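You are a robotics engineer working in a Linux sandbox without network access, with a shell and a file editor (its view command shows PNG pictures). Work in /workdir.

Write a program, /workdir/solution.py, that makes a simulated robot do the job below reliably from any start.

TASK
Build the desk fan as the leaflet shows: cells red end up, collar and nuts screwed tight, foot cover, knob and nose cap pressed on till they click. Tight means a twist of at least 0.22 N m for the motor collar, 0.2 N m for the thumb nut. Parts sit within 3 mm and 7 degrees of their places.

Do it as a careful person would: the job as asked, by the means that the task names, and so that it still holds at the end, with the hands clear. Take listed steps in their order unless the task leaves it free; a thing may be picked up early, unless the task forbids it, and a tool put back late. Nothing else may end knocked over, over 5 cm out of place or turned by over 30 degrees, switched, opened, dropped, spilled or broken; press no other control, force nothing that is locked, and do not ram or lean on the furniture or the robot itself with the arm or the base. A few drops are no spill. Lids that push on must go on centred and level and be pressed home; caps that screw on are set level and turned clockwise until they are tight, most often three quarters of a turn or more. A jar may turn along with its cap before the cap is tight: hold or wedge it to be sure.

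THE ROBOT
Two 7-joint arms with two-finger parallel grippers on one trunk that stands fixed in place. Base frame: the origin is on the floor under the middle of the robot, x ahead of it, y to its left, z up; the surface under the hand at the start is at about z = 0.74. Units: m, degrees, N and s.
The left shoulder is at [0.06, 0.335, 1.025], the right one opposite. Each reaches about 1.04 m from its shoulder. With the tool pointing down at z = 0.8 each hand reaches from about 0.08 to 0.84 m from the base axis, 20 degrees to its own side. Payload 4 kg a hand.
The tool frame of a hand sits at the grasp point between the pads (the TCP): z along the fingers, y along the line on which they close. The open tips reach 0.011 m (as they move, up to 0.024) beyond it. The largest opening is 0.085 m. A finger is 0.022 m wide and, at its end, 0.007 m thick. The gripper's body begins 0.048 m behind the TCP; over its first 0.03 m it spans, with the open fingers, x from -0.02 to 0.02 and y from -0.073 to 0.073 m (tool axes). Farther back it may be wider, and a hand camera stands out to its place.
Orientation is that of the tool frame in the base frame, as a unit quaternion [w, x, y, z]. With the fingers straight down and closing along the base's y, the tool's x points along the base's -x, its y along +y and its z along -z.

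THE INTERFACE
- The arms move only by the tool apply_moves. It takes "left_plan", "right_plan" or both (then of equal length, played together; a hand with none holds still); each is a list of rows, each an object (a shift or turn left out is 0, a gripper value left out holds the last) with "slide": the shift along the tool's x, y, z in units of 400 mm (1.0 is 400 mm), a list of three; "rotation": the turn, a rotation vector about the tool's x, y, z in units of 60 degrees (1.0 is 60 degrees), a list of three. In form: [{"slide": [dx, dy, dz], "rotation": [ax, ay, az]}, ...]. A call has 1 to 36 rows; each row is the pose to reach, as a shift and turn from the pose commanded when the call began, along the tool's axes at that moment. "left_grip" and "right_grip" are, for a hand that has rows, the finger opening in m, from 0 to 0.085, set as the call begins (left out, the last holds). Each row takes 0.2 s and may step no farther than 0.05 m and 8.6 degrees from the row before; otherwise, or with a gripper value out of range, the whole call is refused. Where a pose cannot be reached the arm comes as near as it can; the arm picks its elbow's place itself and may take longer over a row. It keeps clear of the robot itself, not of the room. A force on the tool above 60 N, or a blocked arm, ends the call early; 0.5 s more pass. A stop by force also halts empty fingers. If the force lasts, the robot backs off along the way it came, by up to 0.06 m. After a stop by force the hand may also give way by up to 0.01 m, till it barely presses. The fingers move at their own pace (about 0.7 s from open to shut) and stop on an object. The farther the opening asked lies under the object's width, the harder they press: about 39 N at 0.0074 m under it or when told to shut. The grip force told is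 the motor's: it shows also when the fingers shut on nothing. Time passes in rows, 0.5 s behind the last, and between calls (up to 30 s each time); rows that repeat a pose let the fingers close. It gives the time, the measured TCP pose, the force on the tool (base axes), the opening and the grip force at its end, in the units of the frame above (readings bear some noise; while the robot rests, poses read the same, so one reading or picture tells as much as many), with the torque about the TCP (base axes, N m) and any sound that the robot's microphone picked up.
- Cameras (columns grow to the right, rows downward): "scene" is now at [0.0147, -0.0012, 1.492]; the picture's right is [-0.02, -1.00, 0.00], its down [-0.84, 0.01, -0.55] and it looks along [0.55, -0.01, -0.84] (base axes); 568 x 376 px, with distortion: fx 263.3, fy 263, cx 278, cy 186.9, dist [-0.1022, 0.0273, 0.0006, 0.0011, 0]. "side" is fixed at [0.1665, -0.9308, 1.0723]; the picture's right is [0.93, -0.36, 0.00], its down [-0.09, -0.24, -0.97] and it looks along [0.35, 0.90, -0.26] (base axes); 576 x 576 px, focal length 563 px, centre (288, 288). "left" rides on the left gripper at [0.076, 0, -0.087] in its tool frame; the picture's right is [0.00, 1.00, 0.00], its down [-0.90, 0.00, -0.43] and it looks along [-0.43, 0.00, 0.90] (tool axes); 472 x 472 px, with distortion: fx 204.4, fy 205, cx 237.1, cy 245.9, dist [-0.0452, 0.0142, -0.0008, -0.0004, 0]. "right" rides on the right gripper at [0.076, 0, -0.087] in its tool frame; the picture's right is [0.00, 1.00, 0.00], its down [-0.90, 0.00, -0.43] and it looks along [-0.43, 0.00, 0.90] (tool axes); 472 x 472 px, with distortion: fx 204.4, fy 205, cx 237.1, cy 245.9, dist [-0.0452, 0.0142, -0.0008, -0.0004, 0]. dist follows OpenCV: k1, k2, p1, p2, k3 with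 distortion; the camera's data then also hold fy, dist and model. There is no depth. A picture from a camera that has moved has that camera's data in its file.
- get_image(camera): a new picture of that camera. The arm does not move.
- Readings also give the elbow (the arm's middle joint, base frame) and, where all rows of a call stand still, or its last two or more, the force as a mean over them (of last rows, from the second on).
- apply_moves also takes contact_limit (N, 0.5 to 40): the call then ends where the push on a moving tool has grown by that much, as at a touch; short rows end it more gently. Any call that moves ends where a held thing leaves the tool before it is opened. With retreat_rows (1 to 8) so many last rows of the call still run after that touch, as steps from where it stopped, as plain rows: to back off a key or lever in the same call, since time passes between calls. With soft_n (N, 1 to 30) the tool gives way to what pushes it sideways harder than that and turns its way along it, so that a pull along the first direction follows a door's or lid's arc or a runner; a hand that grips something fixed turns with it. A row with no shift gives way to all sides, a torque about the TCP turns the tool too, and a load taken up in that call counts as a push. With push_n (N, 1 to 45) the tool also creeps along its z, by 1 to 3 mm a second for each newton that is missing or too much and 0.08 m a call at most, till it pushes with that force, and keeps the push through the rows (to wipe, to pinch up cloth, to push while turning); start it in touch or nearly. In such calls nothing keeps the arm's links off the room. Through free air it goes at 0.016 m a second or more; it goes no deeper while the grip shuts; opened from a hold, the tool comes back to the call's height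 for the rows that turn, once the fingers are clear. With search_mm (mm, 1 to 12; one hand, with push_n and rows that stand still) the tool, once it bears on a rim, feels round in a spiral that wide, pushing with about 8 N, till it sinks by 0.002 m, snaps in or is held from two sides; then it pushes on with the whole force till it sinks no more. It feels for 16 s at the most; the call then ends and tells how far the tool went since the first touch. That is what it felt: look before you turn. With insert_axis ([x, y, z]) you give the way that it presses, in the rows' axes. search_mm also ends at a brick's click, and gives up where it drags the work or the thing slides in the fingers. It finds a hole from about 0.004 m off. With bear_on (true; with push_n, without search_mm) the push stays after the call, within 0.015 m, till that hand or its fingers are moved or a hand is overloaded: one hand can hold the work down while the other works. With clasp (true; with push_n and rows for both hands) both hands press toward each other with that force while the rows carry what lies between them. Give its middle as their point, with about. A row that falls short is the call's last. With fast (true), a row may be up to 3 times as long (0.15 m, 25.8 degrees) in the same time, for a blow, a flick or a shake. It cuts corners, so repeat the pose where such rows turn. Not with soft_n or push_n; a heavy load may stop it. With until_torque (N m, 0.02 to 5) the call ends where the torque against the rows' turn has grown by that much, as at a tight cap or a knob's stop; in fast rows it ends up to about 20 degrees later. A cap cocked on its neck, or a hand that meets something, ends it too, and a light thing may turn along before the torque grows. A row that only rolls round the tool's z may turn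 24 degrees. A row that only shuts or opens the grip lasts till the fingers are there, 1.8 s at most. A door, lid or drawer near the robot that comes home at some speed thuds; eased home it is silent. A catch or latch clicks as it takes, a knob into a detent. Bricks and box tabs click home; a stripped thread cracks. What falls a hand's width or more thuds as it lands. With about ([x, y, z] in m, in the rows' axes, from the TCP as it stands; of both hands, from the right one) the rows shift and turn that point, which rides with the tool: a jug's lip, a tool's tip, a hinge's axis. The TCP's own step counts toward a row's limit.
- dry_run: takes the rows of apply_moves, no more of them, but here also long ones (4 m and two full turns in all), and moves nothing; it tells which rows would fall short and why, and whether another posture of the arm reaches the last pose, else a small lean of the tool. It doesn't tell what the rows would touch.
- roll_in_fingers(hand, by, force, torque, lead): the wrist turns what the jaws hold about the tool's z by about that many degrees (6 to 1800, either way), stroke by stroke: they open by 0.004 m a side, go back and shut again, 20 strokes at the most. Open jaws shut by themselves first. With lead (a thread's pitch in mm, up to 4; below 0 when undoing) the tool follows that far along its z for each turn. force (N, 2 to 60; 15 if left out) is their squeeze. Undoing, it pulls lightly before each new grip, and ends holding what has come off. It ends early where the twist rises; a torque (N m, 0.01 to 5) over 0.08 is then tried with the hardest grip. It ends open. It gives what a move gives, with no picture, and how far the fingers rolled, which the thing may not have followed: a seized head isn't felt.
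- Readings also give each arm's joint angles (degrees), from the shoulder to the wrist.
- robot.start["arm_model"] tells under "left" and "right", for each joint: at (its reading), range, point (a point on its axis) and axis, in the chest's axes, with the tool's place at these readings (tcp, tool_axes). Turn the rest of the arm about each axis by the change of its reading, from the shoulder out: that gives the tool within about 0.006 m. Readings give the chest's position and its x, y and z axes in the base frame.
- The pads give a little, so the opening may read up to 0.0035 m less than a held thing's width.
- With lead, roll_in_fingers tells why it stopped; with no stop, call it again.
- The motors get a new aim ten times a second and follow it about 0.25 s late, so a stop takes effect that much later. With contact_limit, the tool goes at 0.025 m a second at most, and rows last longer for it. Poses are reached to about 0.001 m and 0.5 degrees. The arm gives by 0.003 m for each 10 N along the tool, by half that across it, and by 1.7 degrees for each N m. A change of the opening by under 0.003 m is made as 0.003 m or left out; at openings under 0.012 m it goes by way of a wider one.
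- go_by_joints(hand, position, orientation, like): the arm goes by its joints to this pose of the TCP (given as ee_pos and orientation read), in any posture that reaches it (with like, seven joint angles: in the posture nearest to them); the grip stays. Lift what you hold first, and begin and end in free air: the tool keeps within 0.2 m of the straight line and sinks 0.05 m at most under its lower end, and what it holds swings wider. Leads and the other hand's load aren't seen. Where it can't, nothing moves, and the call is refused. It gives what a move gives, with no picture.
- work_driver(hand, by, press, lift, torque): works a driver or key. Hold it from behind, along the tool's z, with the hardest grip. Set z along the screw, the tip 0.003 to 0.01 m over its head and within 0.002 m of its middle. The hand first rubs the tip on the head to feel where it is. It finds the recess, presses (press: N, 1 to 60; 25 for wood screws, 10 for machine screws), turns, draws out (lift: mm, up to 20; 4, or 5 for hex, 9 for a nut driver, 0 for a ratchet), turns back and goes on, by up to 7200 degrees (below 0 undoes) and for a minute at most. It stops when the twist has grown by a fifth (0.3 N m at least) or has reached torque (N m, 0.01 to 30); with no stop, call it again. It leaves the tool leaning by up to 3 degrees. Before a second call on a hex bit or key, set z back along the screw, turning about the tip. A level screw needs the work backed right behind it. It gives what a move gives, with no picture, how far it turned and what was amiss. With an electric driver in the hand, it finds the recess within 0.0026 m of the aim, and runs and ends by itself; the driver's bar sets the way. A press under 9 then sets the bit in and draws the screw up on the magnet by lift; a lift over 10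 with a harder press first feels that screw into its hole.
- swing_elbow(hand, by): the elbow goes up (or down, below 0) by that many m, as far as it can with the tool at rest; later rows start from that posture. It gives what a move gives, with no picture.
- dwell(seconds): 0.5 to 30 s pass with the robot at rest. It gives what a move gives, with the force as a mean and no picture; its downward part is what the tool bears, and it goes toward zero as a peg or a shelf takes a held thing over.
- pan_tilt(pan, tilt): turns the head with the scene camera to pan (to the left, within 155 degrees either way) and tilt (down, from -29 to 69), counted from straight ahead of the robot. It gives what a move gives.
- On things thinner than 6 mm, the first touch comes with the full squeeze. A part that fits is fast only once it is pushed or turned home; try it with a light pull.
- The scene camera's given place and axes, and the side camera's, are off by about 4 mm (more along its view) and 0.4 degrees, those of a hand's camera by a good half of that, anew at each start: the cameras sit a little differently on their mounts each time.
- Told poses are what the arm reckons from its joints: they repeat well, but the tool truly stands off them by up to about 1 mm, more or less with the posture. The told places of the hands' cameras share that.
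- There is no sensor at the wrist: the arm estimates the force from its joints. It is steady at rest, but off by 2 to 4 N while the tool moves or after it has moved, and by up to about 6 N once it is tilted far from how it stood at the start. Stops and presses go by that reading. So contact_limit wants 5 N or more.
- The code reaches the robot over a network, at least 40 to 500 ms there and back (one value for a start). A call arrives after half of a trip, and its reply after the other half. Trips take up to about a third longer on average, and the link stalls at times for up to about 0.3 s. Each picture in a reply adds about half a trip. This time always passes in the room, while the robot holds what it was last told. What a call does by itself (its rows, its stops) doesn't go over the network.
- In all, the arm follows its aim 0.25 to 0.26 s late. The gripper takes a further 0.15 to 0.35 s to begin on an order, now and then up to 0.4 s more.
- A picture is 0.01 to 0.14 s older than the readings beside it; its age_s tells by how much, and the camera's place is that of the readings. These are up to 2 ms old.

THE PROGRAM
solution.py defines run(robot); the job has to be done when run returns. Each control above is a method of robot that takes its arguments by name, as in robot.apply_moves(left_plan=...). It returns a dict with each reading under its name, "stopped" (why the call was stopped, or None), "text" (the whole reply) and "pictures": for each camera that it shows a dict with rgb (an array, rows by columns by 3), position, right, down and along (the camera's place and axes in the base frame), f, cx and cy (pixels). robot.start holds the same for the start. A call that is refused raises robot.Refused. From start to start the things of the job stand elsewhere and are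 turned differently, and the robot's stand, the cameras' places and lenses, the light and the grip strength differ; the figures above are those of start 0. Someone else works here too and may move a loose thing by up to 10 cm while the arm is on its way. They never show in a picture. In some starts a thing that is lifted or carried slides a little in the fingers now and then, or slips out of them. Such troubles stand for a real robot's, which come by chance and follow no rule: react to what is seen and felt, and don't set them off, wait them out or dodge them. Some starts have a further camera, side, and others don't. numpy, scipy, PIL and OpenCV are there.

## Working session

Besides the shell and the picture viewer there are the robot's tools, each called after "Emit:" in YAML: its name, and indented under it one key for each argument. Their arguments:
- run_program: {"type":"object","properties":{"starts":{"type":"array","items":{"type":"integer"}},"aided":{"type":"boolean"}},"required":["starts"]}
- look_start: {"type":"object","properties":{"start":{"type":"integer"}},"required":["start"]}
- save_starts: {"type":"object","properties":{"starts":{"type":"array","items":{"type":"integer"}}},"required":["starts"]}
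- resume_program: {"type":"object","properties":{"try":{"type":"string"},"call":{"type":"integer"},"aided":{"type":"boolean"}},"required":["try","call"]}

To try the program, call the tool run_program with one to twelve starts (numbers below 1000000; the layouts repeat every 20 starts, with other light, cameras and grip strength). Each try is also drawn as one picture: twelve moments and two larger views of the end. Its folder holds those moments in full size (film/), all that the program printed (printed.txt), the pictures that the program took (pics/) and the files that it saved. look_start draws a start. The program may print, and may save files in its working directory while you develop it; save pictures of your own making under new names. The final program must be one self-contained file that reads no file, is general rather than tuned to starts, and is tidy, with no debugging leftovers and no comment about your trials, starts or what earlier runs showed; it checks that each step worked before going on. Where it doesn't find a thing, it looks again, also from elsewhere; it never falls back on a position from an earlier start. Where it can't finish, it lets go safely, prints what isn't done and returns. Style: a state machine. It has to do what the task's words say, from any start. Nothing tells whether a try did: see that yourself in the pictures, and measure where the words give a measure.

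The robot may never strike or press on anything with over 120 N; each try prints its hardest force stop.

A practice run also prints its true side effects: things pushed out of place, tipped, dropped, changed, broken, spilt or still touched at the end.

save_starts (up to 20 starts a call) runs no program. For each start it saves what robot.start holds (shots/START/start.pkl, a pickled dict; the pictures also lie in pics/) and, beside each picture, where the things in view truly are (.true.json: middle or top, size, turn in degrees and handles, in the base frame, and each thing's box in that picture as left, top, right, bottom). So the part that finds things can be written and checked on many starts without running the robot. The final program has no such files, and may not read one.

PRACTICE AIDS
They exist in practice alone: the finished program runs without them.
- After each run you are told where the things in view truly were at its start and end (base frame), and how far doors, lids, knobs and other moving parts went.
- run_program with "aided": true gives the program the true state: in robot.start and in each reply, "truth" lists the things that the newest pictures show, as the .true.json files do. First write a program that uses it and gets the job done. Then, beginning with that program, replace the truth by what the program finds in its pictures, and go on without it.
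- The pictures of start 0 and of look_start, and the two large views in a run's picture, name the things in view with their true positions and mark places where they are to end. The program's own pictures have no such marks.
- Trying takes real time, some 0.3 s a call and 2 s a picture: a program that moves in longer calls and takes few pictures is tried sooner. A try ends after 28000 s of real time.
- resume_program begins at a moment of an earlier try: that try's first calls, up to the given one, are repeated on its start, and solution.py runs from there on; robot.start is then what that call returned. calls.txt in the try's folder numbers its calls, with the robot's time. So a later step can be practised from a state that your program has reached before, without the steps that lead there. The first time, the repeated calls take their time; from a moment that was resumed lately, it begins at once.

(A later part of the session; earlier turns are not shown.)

```bash
cd /workdir && wc -l src/*.py && cat src/a_geometry.py src/b_shapes.py
```

```text
  245 src/a_geometry.py
  146 src/b_shapes.py
  319 src/c_vision.py
  330 src/d_bench.py
  251 src/e_arm.py
  131 src/f_plan.py
  424 src/g_machine.py
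   96 src/z_dev.py
 1942 total
"""Builds the desk fan of the leaflet with a two-armed robot.

The program keeps a model of the bench made of boxes and tubes, fits it to the hand cameras' pictures,
and takes each part through the states LOOK, PLAN, PICK, CARRY, FIT and CHECK. A part that was moved,
slipped or fell goes to SEARCH, and is set upright by PUT_DOWN if it needs that.
Poses are 4 x 4 matrices in the robot's base frame. Shapes are written in mm, all else is in m and degrees.
"""
import contextlib
import functools
import itertools
from dataclasses import dataclass

import cv2
import numpy as np
from scipy.ndimage import gaussian_filter1d, maximum_filter1d
from scipy.spatial import cKDTree
from scipy.spatial.transform import Rotation

MM = 0.001
X, Y, Z = np.eye(3)


# ---------------------------------------------------------------- poses

def turn(axis, degrees=1.0):
    return cv2.Rodrigues(np.radians(degrees) * np.asarray(axis, float))[0]


def turn_of(matrix):
    """The rotation vector of a rotation matrix, in degrees."""
    return Rotation.from_matrix(matrix).as_rotvec(degrees=True)


def frame(origin=(0, 0, 0), axes=np.eye(3)):
    pose = np.eye(4)
    pose[:3, :3], pose[:3, 3] = axes, origin
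    return pose


def inverse(pose):
    return frame(-pose[:3, :3].T @ pose[:3, 3], pose[:3, :3].T)


def apply(pose, points):
    return np.asarray(points) @ pose[:3, :3].T + pose[:3, 3]


def shifted(pose, shift):
    return frame(pose[:3, 3] + shift, pose[:3, :3])


def turned(pose, rotation, about):
    return frame(about + rotation @ (pose[:3, 3] - about), rotation @ pose[:3, :3])


def norm(vector):
    return np.linalg.norm(vector, axis=-1)


def unit(vector):
    return vector / np.maximum(norm(vector), 1e-12)[..., None]


def angle(a, b):
    return np.degrees(np.arccos(np.clip(np.sum(unit(a) * unit(b), axis=-1), -1, 1)))


def swing(a, b):
    """The shortest rotation that takes direction a to direction b."""
    axis = np.cross(a, b)
    return turn(unit(axis) if norm(axis) > 1e-9 else X, angle(a, b))


def heading(degrees):
    return turn(Z, degrees)[:, 0]


def bearing(vector):
    return np.degrees(np.arctan2(vector[1], vector[0]))


def wrap(degrees):
    return (degrees + 180) % 360 - 180


def spaced(low, high, gap):
    return np.linspace(low, high, max(2, int(np.ceil((high - low) / gap)) + 1))


# ---------------------------------------------------------------- solids

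SKIN = 0.25 * MM    # solids are this much smaller to a ray, so that they do not hide their own edges
CLOUD_GAP = 4 * MM


def segment(a, b):
    """Points along an edge, each followed by the edge's direction."""
    along = spaced(0, 1, min(0.25, 2 * MM / norm(b - a)))[1:-1, None]
    return np.hstack([a + along * (b - a), np.tile(unit(b - a), (len(along), 1))])


class Box:
    """edges names what shows in a picture: t the top, s the sides, b the bottom."""

    def __init__(self, x, y, z, colour=None, edges=''):
        self.low, self.high = np.sort(np.array([x, y, z], float) * MM).T
        self.colour, self.edges = colour, edges
        self.corners = np.array(list(itertools.product(*zip(self.low, self.high))))

    def hit(self, eye, rays):
        a, b = (self.low + SKIN - eye) / rays, (self.high - SKIN - eye) / rays
        near, far = np.minimum(a, b).max(axis=1), np.maximum(a, b).min(axis=1)
        return np.where((near < far) & (near > 0), near, np.inf)

    def outline(self, eye):
        pairs = {'b': ((0, 2), (2, 6), (6, 4), (4, 0)), 't': ((1, 3), (3, 7), (7, 5), (5, 1)),
                 's': ((0, 1), (2, 3), (4, 5), (6, 7))}
        return [segment(self.corners[i], self.corners[j]) for edge in self.edges for i, j in pairs[edge]]

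    def cloud(self):
        grid = np.stack(np.meshgrid(*map(spaced, self.low, self.high, [CLOUD_GAP] * 3)), -1).reshape(-1, 3)
        return grid[(np.isclose(grid, self.low) | np.isclose(grid, self.high)).any(axis=1)]


class Tube:
    """An upright cylinder. edges as for Box, and i the bore's top edge, u its bottom edge."""

    def __init__(self, z, radius, bore=0, colour=None, edges='', at=(0, 0)):
        self.at, self.z = np.array(at) * MM, np.array(z) * MM
        self.radius, self.bore = radius * MM, bore * MM
        self.colour, self.edges = colour, edges
        self.corners = np.vstack([self.circle(self.radius, height, np.inf)[:, :3] for height in self.z])

    def circle(self, radius, height, gap):
        a = np.linspace(0, 2 * np.pi, max(16, int(2 * np.pi * radius / gap)), endpoint=False)
        c, s = np.cos(a), np.sin(a)
        return np.column_stack([self.at[0] + radius * c, self.at[1] + radius * s, height + 0 * a, -s, c, 0 * a])

    def hit(self, eye, rays):
        offset = eye[:2] - self.at
        a, b = rays[:, 0] ** 2 + rays[:, 1] ** 2, rays[:, :2] @ offset

        def span(radius):
            root = np.sqrt(np.maximum(b * b - a * (offset @ offset - radius ** 2), 0))
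            return (-b - root) / a, (-b + root) / a

        low, high = (self.z[0] + SKIN - eye[2]) / rays[:, 2], (self.z[1] - SKIN - eye[2]) / rays[:, 2]
        near, far = span(self.radius - SKIN)
        near, far = np.maximum(near, np.minimum(low, high)), np.minimum(far, np.maximum(low, high))
        if self.bore:
            first, last = span(self.bore + SKIN)
            near = np.where((first <= near) & (near < last), last, near)
        return np.where((near < far) & (near > 0), near, np.inf)

    def outline(self, eye):
        circles = {'t': (self.radius, self.z[1]), 'b': (self.radius, self.z[0]),
                   'i': (self.bore, self.z[1]), 'u': (self.bore, self.z[0])}
        lines = [self.circle(*circles[edge], 2 * MM) for edge in self.edges if edge != 's']
        offset = eye[:2] - self.at
        if 's' in self.edges and norm(offset) > self.radius:
            half = np.degrees(np.arccos(self.radius / norm(offset)))
            for side in (-half, half):
                point = self.at + self.radius * heading(bearing(offset) + side)[:2]
                lines.append(segment(np.append(point, self.z[0]), np.append(point, self.z[1])))
        return lines

    def cloud(self):
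        walls = [(r, z) for z in spaced(*self.z, CLOUD_GAP) for r in {self.radius, self.bore or self.radius}]
        faces = [(r, z) for z in self.z for r in spaced(self.bore, self.radius, CLOUD_GAP)[:-1]]
        return np.vstack([self.circle(r, z, CLOUD_GAP)[:, :3] for r, z in walls + faces])


class Shape:
    """Solids in one frame. The open ones (grids, blades) are in a hand's way but hide nothing.

    The shape is searched for by the colours of its first few solids, its marks.
    """

    def __init__(self, *solids, open_solids=(), marks=1):
        self.solids, self.open_solids, self.marks = solids, open_solids, solids[:marks]
        self.corners = np.vstack([solid.corners for solid in (*solids, *open_solids)])
        self.middle = (self.corners.min(axis=0) + self.corners.max(axis=0)) / 2
        self.radius = norm(self.corners - self.middle).max()
        self._cloud = None

    @property
    def cloud(self):
        if self._cloud is None:
            self._cloud = np.vstack([solid.cloud() for solid in (*self.solids, *self.open_solids)])
        return self._cloud

    def hits(self, pose, eye, rays, solids=None):
        """For each solid and each ray from the eye, how far away the ray meets it."""
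        eye, rays = apply(inverse(pose), eye), rays @ pose[:3, :3] + 1e-12
        return np.array([solid.hit(eye, rays) for solid in solids or self.solids])


@dataclass(eq=False)
class Body:
    shape: Shape
    pose: np.ndarray = None

    @property
    def middle(self):
        return apply(self.pose, self.shape.middle)


def first_hit(bodies, eye, rays):
    """How far each ray goes before it meets one of the bodies."""
    distance = np.full(len(rays), np.inf)
    for body in bodies:
        offset = body.middle - eye
        near = offset @ offset - np.maximum(rays @ offset, 0) ** 2 < body.shape.radius ** 2
        if near.any():
            distance[near] = np.minimum(distance[near], body.shape.hits(body.pose, eye, rays[near]).min(axis=0))
    return distance


class Skyline:
    """The uppermost points of a cloud, and the floor under them."""

    def __init__(self, cloud, floor=None):
        cloud = cloud[np.argsort(-cloud[:, 2])]
        cells = np.round(cloud[:, :2] / (2.5 * MM)).astype(int) @ (1, 4000)
        self.points, self.floor = cloud[np.unique(cells, return_index=True)[1]], floor
        self.x, self.y = self.points[:, 0].copy(), self.points[:, 1].copy()

    def rise(self, pose, boxes):
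        """How far boxes in the pose's frame have to rise to be over it all; below zero if they are."""
        corners = apply(pose, np.where(np.array(list(itertools.product((0, 1), repeat=3)))[:, None], boxes[:, 1], boxes[:, 0]))
        rise = (self.floor(corners) - corners[..., 2]).max() if self.floor else -1.0
        up = pose[2, :3] + 1e-9
        for box, low, high in zip(boxes, corners.min(axis=0), corners.max(axis=0)):
            under = self.points[(self.x > low[0]) & (self.x < high[0]) & (self.y > low[1]) & (self.y < high[1])]
            if len(under) and under[:, 2].max() - low[2] > rise:
                ends = (box[:, None] - (under - pose[:3, 3]) @ pose[:3, :3]) / up
                enter, leave = ends.min(axis=0).max(axis=1), ends.max(axis=0).min(axis=1)
                rise = max(rise, -enter[enter < leave].min(initial=1.0))
        return rise


def solid_boxes(shape, gap):
    """Boxes round a shape's solids, as low and high corners."""
    return np.array([[solid.corners.min(axis=0) - gap * (1 - Z), solid.corners.max(axis=0) + gap * (1 - Z)]
                     for solid in (*shape.solids, *shape.open_solids)])


# ---------------------------------------------------------------- the things on the bench

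CORNERS = [(-59.7, 59.7), (59.7, 59.7), (59.7, -59.7), (-59.7, -59.7)]
FOOT_X = -105

# The base's and the jig's origin is on the table under the fan's axis.
BASE = Shape(
    Tube((5, 17), 75, 71, 'teal', 'ti'), Tube((5, 25), 18.75, 14.5, 'teal', 'ti'), Tube((5, 10), 26, 0, 'teal'),
    Box((-125, -85), (-58, 58), (5, 17), 'teal', 't'), Box((-85, -73), (-25, 25), (5, 17), 'teal'),
    Box((FOOT_X - 13.6, FOOT_X + 13.6), (-15.6, 15.6), (17, 29), 'teal', 't'),
    *[Tube((17, 31), 16, 9.5, 'teal', 't', at=(FOOT_X, y)) for y in (-36, 36)],
    *[Tube((5, 17), 9.5, 0, 'teal', 't', at=at) for at in CORNERS],
    *[Tube((17, 97), 2.5, at=at) for at in CORNERS],
    open_solids=[Tube((8, 10), 71, 26)])
JIG = Shape(
    Box((-140, 92), (-95, 95), (0, 5), 'red', 't'),
    Box((-138, -126), (-45, 45), (5, 16), 'red'), Box((76, 90), (-19, 19), (5, 16), 'red'),
    *[Box(x, (side * y[0], side * y[1]), (5, 16), 'red')
      for x, y in (((-120, -90), (59, 71)), ((-19, 19), (76, 90))) for side in (-1, 1)])
TRAY_FLOOR = 4 * MM
TRAY_HALF = np.array([149, 145]) * MM
TRAY = Shape(*[Box((side * 146, side * 149), (-145, 145), (0, 10), 'tray') for side in (-1, 1)],
             *[Box((-149, 149), (side * 142, side * 145), (0, 10), 'tray') for side in (-1, 1)])
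TRAY_OUTLINE = Shape(Box((-149, 149), (-145, 145), (0, 9), 'tray', 't'))
LEAFLET_WIDTH, LEAFLET_LEAN = 0.42, 25
LEAFLET = Shape(Box((0, 3), (-220, 220), (0, 300), 'white'))
CELL_HOLDER = Shape(Tube((0, 18), 12, 9.5))


@dataclass
class Grip:
    """A way to take a part: the pads close across width at centre and reach depth beyond it, if they can."""
    centre: tuple
    width: float
    depth: tuple            # the least and the best
    across: tuple = None    # the closing direction; any across the part's axis if None
    fits: bool = True       # whether the part may go into its seat in this grip

    def __post_init__(self):
        self.centre, self.width, self.depth = np.array(self.centre) * MM, self.width * MM, np.array(self.depth) * MM


@dataclass(eq=False)
class Kind:
    """A part's origin is the middle of its underside, its z is up when it is in its seat."""
    name: str
    shape: Shape
    grips: list
    seats: list         # in the base's frame
    entry: float        # this far above the seat the part meets the seat's rim or pin
    joint: str = 'slide'
    symmetry: int = 0   # the part looks alike after a turn of so many degrees; 0 for any turn
    reversible: bool = False
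    catch: float = 0    # this far above the seat its thread or its catch begins
    pitch: float = 0
    hole: tuple = None  # the end, 0 or 1, at which alone a hole along its axis shows, and its radius

    def __post_init__(self):
        self.seats = np.array(self.seats) * MM
        self.entry, self.catch, self.pitch = self.entry * MM, self.catch * MM, self.pitch * MM


def lugs(height, colour, edges):
    return [Tube((0, height), 9, 3.15, colour, edges, at=at) for at in CORNERS]


MOTOR = Kind('motor', Shape(Tube((22, 26), 5, 0, 'brass', 'ts'), Tube((0, 22), 14, 0, 'steel', 'tsb'),
                            Tube((26, 56), 2.4, 0, 'steel', 's')),
             [Grip((0, 0, 18), 28, (1, 9))], [(0, 0, 10)], 15)
COLLAR = Kind('motor collar', Shape(Tube((11, 14), 24, 8.6, 'dark', 'tis'), Tube((0, 11), 24, 19.5, 'dark', 'sbu')),
              [Grip((0, 0, 8), 48, (0, 6))], [(0, 0, 20)], 6.5, 'screw', catch=5.5, pitch=1.8)
SWITCH = Kind('speed switch', Shape(Box((-10, 10), (-12, 12), (0, 56), 'dark', 'tsb'), Tube((56, 80), 2.3, 0, None, 's')),
              [Grip((0, 0, 42), 20, (2, 12), X), Grip((0, 0, 42), 24, (2, 12), Y)], [(FOOT_X, 0, 18)], 11, symmetry=180)
CELL = Kind('cell', Shape(Tube((0, 64), 9, 0, 'blue', 'tsb'), Tube((64, 64.7), 7.5, 4, 'red', 't'),
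                          Tube((64, 65), 4), Tube((63.5, 64.3), 9.1, 7.5), marks=2),
            [Grip((0, 0, 48), 18, (2, 12))], [(FOOT_X, 36, 18), (FOOT_X, -36, 18)], 13)
CELL_IN_HOLDER = Shape(*CELL.shape.solids, *CELL_HOLDER.solids, marks=2)
COVER = Kind('foot cover', Shape(Box((-20, 20), (-58, 58), (0, 69), 'white', 'tsb')),
             [Grip((0, 0, 57), 40, (2, 14), X)]
             + [Grip((0, 44, z), 40, (4, 14), X, False) for z in (14, 55)]
             + [Grip((x, 48, 34.5), 69, (4, 12), Z, False) for x in (-10, 10)],
             [(FOOT_X, 0, 18)], 80, 'click', catch=3, symmetry=180, hole=(1, 3.5))
KNOB = Kind('speed knob', Shape(Tube((8, 13), 11, 0, 'teal', 'ts'), Tube((0, 8), 11, 2.6, 'teal', 'sbu')),
            [Grip((0, 0, 7), 22, (1, 5))], [(FOOT_X, 0, 88)], 10, 'click', catch=3, hole=(0, 2.6))
ROTOR = Kind('rotor', Shape(Tube((0, 21), 14, 2.7, 'white', 'ti'), open_solids=[Tube((0, 13), 62, 14, 'white')]),
             [Grip((0, 0, 18), 28, (0, 4))], [(0, 0, 36.5)], 29.5)
CAP = Kind('nose cap', Shape(Tube((0, 7.5), 12, 2.6, 'dark', 'sbu'), Tube((7.5, 10.5), 10.5, 0, 'dark'),
                             Tube((10.5, 13), 6.5, 0, 'dark')),
           [Grip((0, 0, 5), 24, (0, 4))], [(0, 0, 58)], 8, 'click', catch=2, hole=(0, 2.6))
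DRUM = Kind('drum', Shape(Tube((0, 56), 75, 70, 'teal', 'tib'), *lugs(56, 'teal', 'tis')),
            [Grip((*72.5 * heading(a)[:2], 46), 5, (2, 12), heading(a))
             for a in (0, -15, 15)],
            [(0, 0, 17.5)], 79.5, symmetry=90, reversible=True)
GUARD = Kind('front guard', Shape(Tube((3, 14), 18, 0, 'teal', 't'), Tube((0, 3), 75, 70, 'white', 'ti'),
                                  *lugs(3, 'white', 'ti'), open_solids=[Tube((0, 3), 70)]),
             [Grip((0, 0, 9), 36, (0, 5))], [(0, 0, 73.7)], 23.5, symmetry=90)
BUSH = Kind('bush', Shape(Tube((0, 7.2), 8, 2.9, 'orange', 'tsbiu')),
            [Grip((0, 0, 4), 16, (0, 3))], [(*at, 77) for at in CORNERS], 20, reversible=True)
NUT = Kind('thumb nut', Shape(Tube((0, 12), 12.5, 2.8, 'dark', 'tsbiu')),
           [Grip((0, 0, 8), 25, (0, 5))], [(*at, 85) for at in CORNERS], 12, 'screw',
           reversible=True, catch=5.5, pitch=0.8)

LEAFLET_ORDER = [MOTOR, COLLAR, SWITCH, CELL, COVER, KNOB, ROTOR, CAP, DRUM, GUARD, BUSH, NUT]


# ---------------------------------------------------------------- the hand

PAD_HALF = 11 * MM
CAMERA = np.array([76, 0, -87]) * MM


def fingertip(opening):
    """How far the fingertips reach beyond the TCP: they swing on links as they close."""
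    return 0.011 + (np.sqrt(0.0573 ** 2 - (opening / 2 - 0.0046) ** 2) - 0.043) * 0.915


def finger_spans(opening, tip):
    """The x, y and z spans of one finger's pad, back and links, in mm."""
    half, tip = opening / 2 / MM, tip / MM
    return [((-11, 11), (half, half + 7), (tip - 38, tip)),
            ((-11, 11), (half, half + 13.5), (tip - 45, tip - 7)),
            ((-19, 19), (half - 3, half + 34), (tip - 55, tip - 40)),
            ((-19, 19), (half - 8, min(76, half + 47)), (tip - 70, tip - 55))]


PALM = [((-20, 20), (-76, 76), (-100, -55)), ((-20, 20), (-25, 25), (-55, -47))]
WRIST = [((-56, 40), (-40, 40), (-200, -80)), ((40, 99), (-14, 14), (-120, -84)),
         ((33, 82), (-46, 46), (-167, -138)), ((-48, 48), (-48, 48), (-360, -200))]


def hand_shape(opening):
    """What of the hand shows in its camera's pictures."""
    fingers = [Box(x, np.multiply(side, y), z) for x, y, z in finger_spans(opening, fingertip(opening)) for side in (-1, 1)]
    return Shape(*fingers, *[Box(*spans) for spans in PALM])


@functools.lru_cache(256)
def hand_boxes(width, opening, gap):
    """Boxes, as low and high corners, round the hand while it closes from opening to width."""
    fingers = np.array(finger_spans(opening, fingertip(width or opening))).transpose(0, 2, 1) * MM
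    fingers += gap * np.array([Y - X, X + Y])
    fingers[:, 0, 1] -= gap + (opening - width) / 2 - 1.5 * MM * (width > 0)
    rest = np.array(PALM + WRIST).transpose(0, 2, 1) * MM + gap * np.array([-X - Y, X + Y])
    return np.concatenate([fingers, np.sort(fingers * (1, -1, 1), axis=1), rest])
```

```bash
cd /workdir && cat src/c_vision.py
```

```text
# ---------------------------------------------------------------- pictures

# For each colour the mean and the spread of log(red/green), log(blue/green) and log(brightness),
# all counted from the table top's.
COLOURS = {
    'table': [((0, 0, -0.1), (0.028, 0.03, 0.3))],
    'tray': [((0.135, -0.155, 0.15), (0.03, 0.04, 0.4))],
    'dark': [((0.08, 0.01, -0.6), (0.035, 0.055, 0.24)), ((0.08, -0.04, -1.1), (0.07, 0.1, 0.35)),
             ((-0.3, -0.35, -0.65), (0.1, 0.1, 0.35))],
    'grey': [((0.08, 0.03, -0.1), (0.032, 0.04, 0.13))],
    'white': [((0.06, 0.04, 0.55), (0.04, 0.045, 0.25))],
    'teal': [((-0.32, -0.08, 0), (0.1, 0.05, 0.6))],
    'orange': [((0.68, -0.5, -0.1), (0.16, 0.14, 0.5))],
    'red': [((0.68, 0, -0.2), (0.2, 0.11, 0.45))],
    'blue': [((-0.35, 0.42, -0.5), (0.12, 0.12, 0.45))],
    'brass': [((0.28, -0.68, -0.2), (0.09, 0.2, 0.6))],
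}
OTHER_COLOUR = 2.0
HOLE_CONTRAST = 0.08


def tones(rgb):
    smooth = cv2.GaussianBlur(rgb, (0, 0), 0.8) + 4
    red, green, blue = np.log(smooth).transpose(2, 0, 1)
    return np.dstack([red - green, blue - green, np.log(smooth.mean(axis=2))])


def likelihoods(tone):
    return {name: sum(np.exp(-0.5 * np.sum(((tone - np.float32(mean)) / np.float32(spread)) ** 2, axis=-1))
                      / np.float32(np.prod(spread)) for mean, spread in modes)
            for name, modes in COLOURS.items()}


class Camera:
    """One camera's lens, and what is learnt about it: how it really sits and how it shows the table top."""

    def __init__(self, picture):
        self.matrix = np.array([[picture['f'], 0, picture['cx']], [0, picture.get('fy', picture['f']), picture['cy']], [0, 0, 1]])
        self.distortion = np.array(picture.get('dist', np.zeros(5)), float)
        self.height, self.width = picture['rgb'].shape[:2]
        pixels = np.stack(np.meshgrid(np.arange(self.width), np.arange(self.height)), -1).astype(float)
        flat = cv2.undistortPointsIter(pixels.reshape(-1, 1, 2), self.matrix, self.distortion, None, None, (3, 20, 1e-6))
        self.rays = unit(np.dstack([flat.reshape(pixels.shape), np.ones(pixels.shape[:2])]))
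        self.mount_error = np.eye(4)
        self.table_tone = None


class View:
    """A picture. Its methods take and give points in the base frame."""

    def __init__(self, camera, picture, fingers=None):
        self.camera, self.fingers = camera, fingers
        self.rgb = picture['rgb'].astype(np.float32)
        u, _, v = np.linalg.svd(np.array([picture['right'], picture['down'], picture['along']]).T)
        self.told = frame(picture['position'], u @ v)
        self.tones = tones(self.rgb)
        self.shares = None

    @property
    def pose(self):
        return self.told @ self.camera.mount_error

    @property
    def eye(self):
        return self.pose[:3, 3]

    def project(self, points):
        local = apply(inverse(self.pose), np.reshape(points, (-1, 3)))
        x, y = np.clip(local[:, :2] / np.maximum(local[:, 2:], 1e-3), -2, 2).T
        k1, k2, p1, p2, k3 = self.camera.distortion
        r = x * x + y * y
        scale = 1 + r * (k1 + r * (k2 + r * k3))
        bent = np.column_stack([x * scale + 2 * p1 * x * y + p2 * (r + 2 * x * x),
                                y * scale + 2 * p2 * x * y + p1 * (r + 2 * y * y)])
        return bent * np.diag(self.camera.matrix)[:2] + self.camera.matrix[:2, 2]

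    def rays(self, rows, columns):
        return self.camera.rays[rows, columns].reshape(-1, 3) @ self.pose[:3, :3].T

    def shows(self, points, bodies=(), slack=0.5 * MM):
        """Which points lie in the picture with neither the fingers nor one of the bodies before them."""
        pixels, offsets = self.project(points), np.reshape(points, (-1, 3)) - self.eye
        inside = np.all((pixels > 6) & (pixels < [self.camera.width - 6, self.camera.height - 6]), axis=1)
        return inside & (first_hit(self.blockers(bodies), self.eye, unit(offsets)) > norm(offsets) - slack)

    def blockers(self, bodies):
        return [*bodies, self.fingers] if self.fingers else bodies

    def share(self, colour):
        """For each pixel the chance that it shows this colour."""
        if self.shares is None:
            likely = likelihoods(self.tones - self.camera.table_tone)
            total = sum(likely.values()) + OTHER_COLOUR
            self.shares = {name: value / total for name, value in likely.items()}
            dark, grey, white = (self.shares[name] for name in ('dark', 'grey', 'white'))
            self.shares.update(dark=dark + grey, white=white + grey, steel=dark + grey + white + 0.6 * self.shares['tray'])
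        return self.shares[colour]

    def learn_table(self, middle):
        """Takes that tone round this point of the table as the table's which makes most sense of all the others."""
        points = level_grid(middle[:2] - (0.2, 0.35), middle[:2] + (0.15, 0.35), middle[2], 6 * MM)
        seen = self.sample(self.tones, points).reshape(-1, 3)[self.shows(points)]
        tone = max(seen[::len(seen) // 150 + 1],
                   key=lambda tone: np.log(sum(likelihoods(seen - tone).values()) + OTHER_COLOUR).sum())
        for window in ((0.05, 0.05, 0.4), (0.04, 0.04, 0.3)):
            tone = np.median(seen[np.all(abs(seen - tone) < window, axis=1)], axis=0)
        self.camera.table_tone, self.shares = tone, None

    def sample(self, image, points):
        pixels = self.project(points).astype(np.float32).reshape(*np.shape(points)[:2], 2)
        return cv2.remap(image, pixels[..., 0], pixels[..., 1], cv2.INTER_LINEAR)

    def find_edges(self, pixels, normals, reach):
        """How far along each normal the nearest edge lies, in pixels, and how clear it is."""
        steps = np.arange(-reach - 2, reach + 2.01, 0.5)
        profiles = 0
        for aside in (-1, 0, 1):
            line = (pixels + aside * normals[:, ::-1] * (1, -1))[:, None] + steps[:, None] * normals[:, None]
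            line = line.astype(np.float32)
            profiles = profiles + cv2.remap(self.rgb, line[..., 0], line[..., 1], cv2.INTER_CUBIC, None, cv2.BORDER_REPLICATE)
        slope = norm(gaussian_filter1d(profiles / 3, 1.0, axis=1, order=1)) * 2
        peaks = (slope >= np.roll(slope, 1, axis=1)) & (slope > np.roll(slope, -1, axis=1)) & (abs(steps) <= reach)
        merit = peaks * slope * np.exp(-0.5 * (steps / (0.6 * reach)) ** 2)
        best, rows = np.clip(merit.argmax(axis=1), 1, len(steps) - 2), np.arange(len(pixels))
        before, top, after = (slope[rows, best + k] for k in (-1, 0, 1))
        offsets = steps[best] + 0.25 * np.clip((before - after) / np.minimum(before - 2 * top + after, -1e-6), -1, 1)
        return offsets, np.clip((top - 4) / 14, 0, 1) * peaks.any(axis=1)


# ---------------------------------------------------------------- fitting a shape's edges to pictures

EDGE_NOISE = 0.7    # pixels
EDGE_COUNT = 80     # more edge points of one picture tell no more than so many


def measure_edges(view, bodies, others, reach):
    """For the bodies' edge points that show: the point, the pixels it crosses per m, the offset and its weight."""
    points, tangents = [], []
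    for body in bodies:
        eye = apply(inverse(body.pose), view.eye)
        lines = np.vstack([line for solid in body.shape.solids for line in solid.outline(eye)])
        points.append(apply(body.pose, lines[:, :3]))
        tangents.append(lines[:, 3:] @ body.pose[:3, :3].T)
    points, tangents = np.vstack(points), np.vstack(tangents)
    shown = view.shows(points, [*bodies, *others])
    points, tangents = points[shown], tangents[shown]
    if not len(points):
        return points, points, np.zeros(0), np.zeros(0)
    pixels = view.project(points)
    slopes = np.stack([view.project(points + 1e-5 * axis) - pixels for axis in (X, Y, Z)], axis=2) / 1e-5
    normals = unit(np.einsum('nij,nj->ni', slopes, tangents))[:, ::-1] * (1, -1)
    offsets, clearness = view.find_edges(pixels, normals, reach)
    return points, np.einsum('ni,nij->nj', normals, slopes), offsets, clearness / (1 + (offsets / (0.25 * reach)) ** 2)


def motion_rows(points, gradients, pivot):
    """How the edges' offsets change with a shift (m) and a turn (degrees) along the pivot frame's axes."""
    moments = np.radians(np.cross(points - pivot[:3, 3], gradients))
    return np.hstack([gradients @ pivot[:3, :3], moments @ pivot[:3, :3]])


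def motion(step):
    return frame(step[:3], turn(step[3:]))


def fit(bodies, views, others, freedom, reaches=(4, 3, 2, 2, 1.5), axes=np.eye(3), camera=None):
    """The motion that lays the bodies' edges, moved as one, on those in the views.

    freedom says how far they may be off, in mm and degrees along axes. With camera its mount is fitted too.
    """
    pivot = frame(bodies[0].middle, axes)
    spread = np.concatenate([np.multiply(freedom, [MM] * 3 + [1] * 3), [3 * MM] * 3 + [0.3] * 3])
    total, moved = np.zeros(12), np.eye(4)
    for reach in reaches:
        weight, pull = np.diag(spread ** -2), -total / spread ** 2
        for view in views:
            now = [Body(body.shape, moved @ body.pose) for body in bodies]
            points, gradients, offsets, trust = measure_edges(view, now, others, reach)
            rows = np.hstack([motion_rows(points, gradients, pivot),
                              -motion_rows(points, gradients, view.pose) * (view.camera is camera)])
            trust = trust * EDGE_COUNT / max(EDGE_COUNT, trust.sum()) / EDGE_NOISE ** 2
            weight += rows.T @ (rows * trust[:, None])
            pull += rows.T @ (trust * offsets)
        step = np.linalg.solve(weight, pull)
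        total += step
        moved = pivot @ motion(total[:6]) @ inverse(pivot)
        if camera:
            camera.mount_error = camera.mount_error @ motion(step[6:])
    return moved


def edge_support(bodies, views, others, reach=2.5):
    """The share of the bodies' edge points that have an edge under them, and how many points show."""
    trust = np.concatenate([measure_edges(view, bodies, others, reach)[3] for view in views])
    return (trust.mean() if len(trust) else 0.0), len(trust)


def fit_swing(body, tool, pinch, view):
    """The best pose for a body that may have slid along the pads and swung about the point that they pinch."""
    lever = norm(apply(body.pose, body.shape.corners) - pinch).max()
    swings = spaced(-45, 45, min(9, np.degrees(3 * MM / lever)))
    guesses = [Body(body.shape, turned(shifted(body.pose, slide * MM * tool[:3, 2]), turn(tool[:3, 1], degrees), pinch))
               for slide in (0, 3, 6, 10) for degrees in swings]
    guesses.sort(key=lambda guess: -edge_support([guess], [view], [], 8)[0])
    fitted = [Body(body.shape, fit([guess], [view], [], (2, 0.5, 3, 0.5, 6, 0.5), (7, 5, 4, 3, 2, 1.5), tool[:3, :3]) @ guess.pose)
              for guess in guesses[:8]]
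    return max(fitted, key=lambda guess: edge_support([guess], [view], [])[0])


# ---------------------------------------------------------------- matching a shape's colours to pictures

class Patch:
    """The pixels of a view round a point, on which a shape is tried in many poses."""

    def __init__(self, view, shape, point, radius, others):
        distance = norm(point - view.eye)
        corners = view.project(point + radius * np.array(list(itertools.product((-1, 1), repeat=3))))
        low = np.clip(corners.min(axis=0), 4, None).astype(int)
        high = np.clip(corners.max(axis=0), None, [view.camera.width - 4, view.camera.height - 4]).astype(int)
        high = np.maximum(high, low)
        stride = max(1, int(max(high - low) / 70))
        window = slice(low[1], high[1], stride), slice(low[0], high[0], stride)
        self.eye, self.rays, self.size = view.eye, view.rays(*window), view.rgb[window].shape[:2]
        self.shape, self.solids = shape, (*shape.solids, *shape.open_solids)
        self.shares = np.array([view.share(solid.colour)[window].ravel() if solid.colour else np.full(len(self.rays), np.nan)
                                for solid in self.solids])
        self.blocked = first_hit(view.blockers(others), self.eye, self.rays)
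        own = shape.marks[0].colour
        alike = [body for body in others if any(solid.colour == own for solid in body.shape.solids)]
        self.stray = self.shares[0] * (self.blocked > distance) * np.isinf(first_hit(alike, self.eye, self.rays))
        rim = max(1, round(min(0.4 * shape.radius, 0.012) / distance * view.camera.matrix[0, 0] / stride))
        self.rim = cv2.getStructuringElement(cv2.MORPH_ELLIPSE, (2 * rim + 1, 2 * rim + 1))
        self.stride = stride

    def tally(self, pose):
        """The pixels that have the colour which the pose gives them, and those that it covers or should cover."""
        if not len(self.rays):
            return np.zeros(2)
        hits = self.shape.hits(pose, self.eye, self.rays, self.solids)
        nearest = hits.min(axis=0)
        covered = np.isfinite(nearest)
        shown = np.flatnonzero(nearest < self.blocked)
        shares = self.shares[hits[:, shown].argmin(axis=0), shown]
        around = cv2.dilate(covered.reshape(self.size).astype(np.uint8), self.rim).ravel() > covered
        return np.array([np.nansum(shares), np.isfinite(shares).sum() + self.stray[around].sum()]) * self.stride ** 2


def colour_match(patches, pose):
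    right, counted = sum(patch.tally(pose) for patch in patches)
    return right / (counted + 12 * len(patches))


def climb(patches, pose, shape, freedom):
    """The pose nearby that matches the colours best, moved only in the ways that freedom leaves open."""
    best = colour_match(patches, pose)
    sizes = [min(0.3 * shape.radius, 0.008)] * 3 + [min(16, 0.5 / shape.radius)] * 3
    steps = np.diag(sizes)[np.array(freedom) > 1]
    for scale, step, sign in itertools.product((1, 1, 0.5, 0.5, 0.25), steps, (1, -1)):
        for _ in range(4):
            pivot = frame(apply(pose, shape.middle))
            tried = pivot @ motion(sign * scale * step) @ inverse(pivot) @ pose
            match = colour_match(patches, tried)
            if match < best + 0.002:
                break
            best, pose = match, tried
    return pose


def fit_slide(body, along, view, others):
    """How far the body has slid in that direction; 0 unless the view leaves no doubt."""
    patches = [Patch(view, body.shape, body.middle, 1.3 * body.shape.radius + 0.01, others)]
    slides = np.arange(11) * MM
    guesses = [Body(body.shape, shifted(body.pose, slide * along)) for slide in slides]
    merits = [colour_match(patches, guess.pose) * edge_support([guess], [view], [], 4)[0] for guess in guesses]
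    return slides[np.argmax(merits)] * (max(merits) > max(0.12, 1.2 * merits[0], 1.05 * merits[1]))


def hole_shows(views, kind, pose):
    """From 1 if the views show the part's hole at the end where the pose puts it, to -1 if at the other end."""
    ring = np.array([0.4, 2.6])[:, None, None] * kind.hole[1] * MM * np.array([heading(a) for a in range(0, 360, 30)])
    votes = []
    for view, end in itertools.product(views, (0, 1)):
        points = apply(pose, ring + 2 * end * kind.shape.middle)
        if angle(pose[:3, 2] * (2 * end - 1), view.eye - points[0, 0]) < 62 and view.shows(points).all():
            middle, around = np.median(view.sample(view.tones[..., 2].copy(), points), axis=1)
            votes.append(np.sign(around - middle - HOLE_CONTRAST) * (1 if end == kind.hole[0] else -1))
    return np.mean(votes) if votes else 0


def top_view(views, colour, points, bodies=()):
    """For a grid of points the share of the colour in the views that show them, nan where none does."""
    total, count = np.zeros(points.shape[:2]), np.zeros(points.shape[:2])
    alike = [body for body in bodies if any(solid.colour == colour for solid in body.shape.solids)]
    for view in views:
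        shown = view.shows(points, bodies)
        shown &= np.isinf(first_hit(alike, view.eye, unit(points.reshape(-1, 3) - view.eye)))
        shown = shown.reshape(count.shape)
        total += shown * np.sqrt(view.sample(view.share(colour), points))
        count += shown
    return (total / np.where(count, count, np.nan)) ** 2


def blobs(mask, points, least=0.0, bridged=0.0):
    """The rectangles round a mask's blobs, the largest first; gaps are bridged and thin things left out."""
    mask = mask.astype(np.uint8)
    for operation, width in ((cv2.MORPH_CLOSE, bridged), (cv2.MORPH_OPEN, least)):
        size = round(width / norm(points[0, 1, :2] - points[0, 0, :2])) | 1
        mask = cv2.morphologyEx(mask, operation, cv2.getStructuringElement(cv2.MORPH_ELLIPSE, (size, size)))
    count, labels = cv2.connectedComponents(mask)
    found = [cv2.minAreaRect(points[labels == label][:, :2].astype(np.float32) / MM) for label in range(1, count)]
    found = [(np.array(middle) * MM, np.array(sides) * MM, yaw) for middle, sides, yaw in found]
    return sorted(found, key=lambda blob: -np.prod(blob[1]))


def level_grid(low, high, height, gap):
    x, y = np.meshgrid(np.arange(low[0], high[0], gap), np.arange(low[1], high[1], gap))
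    return np.dstack([x, y, np.full(x.shape, height)])
```

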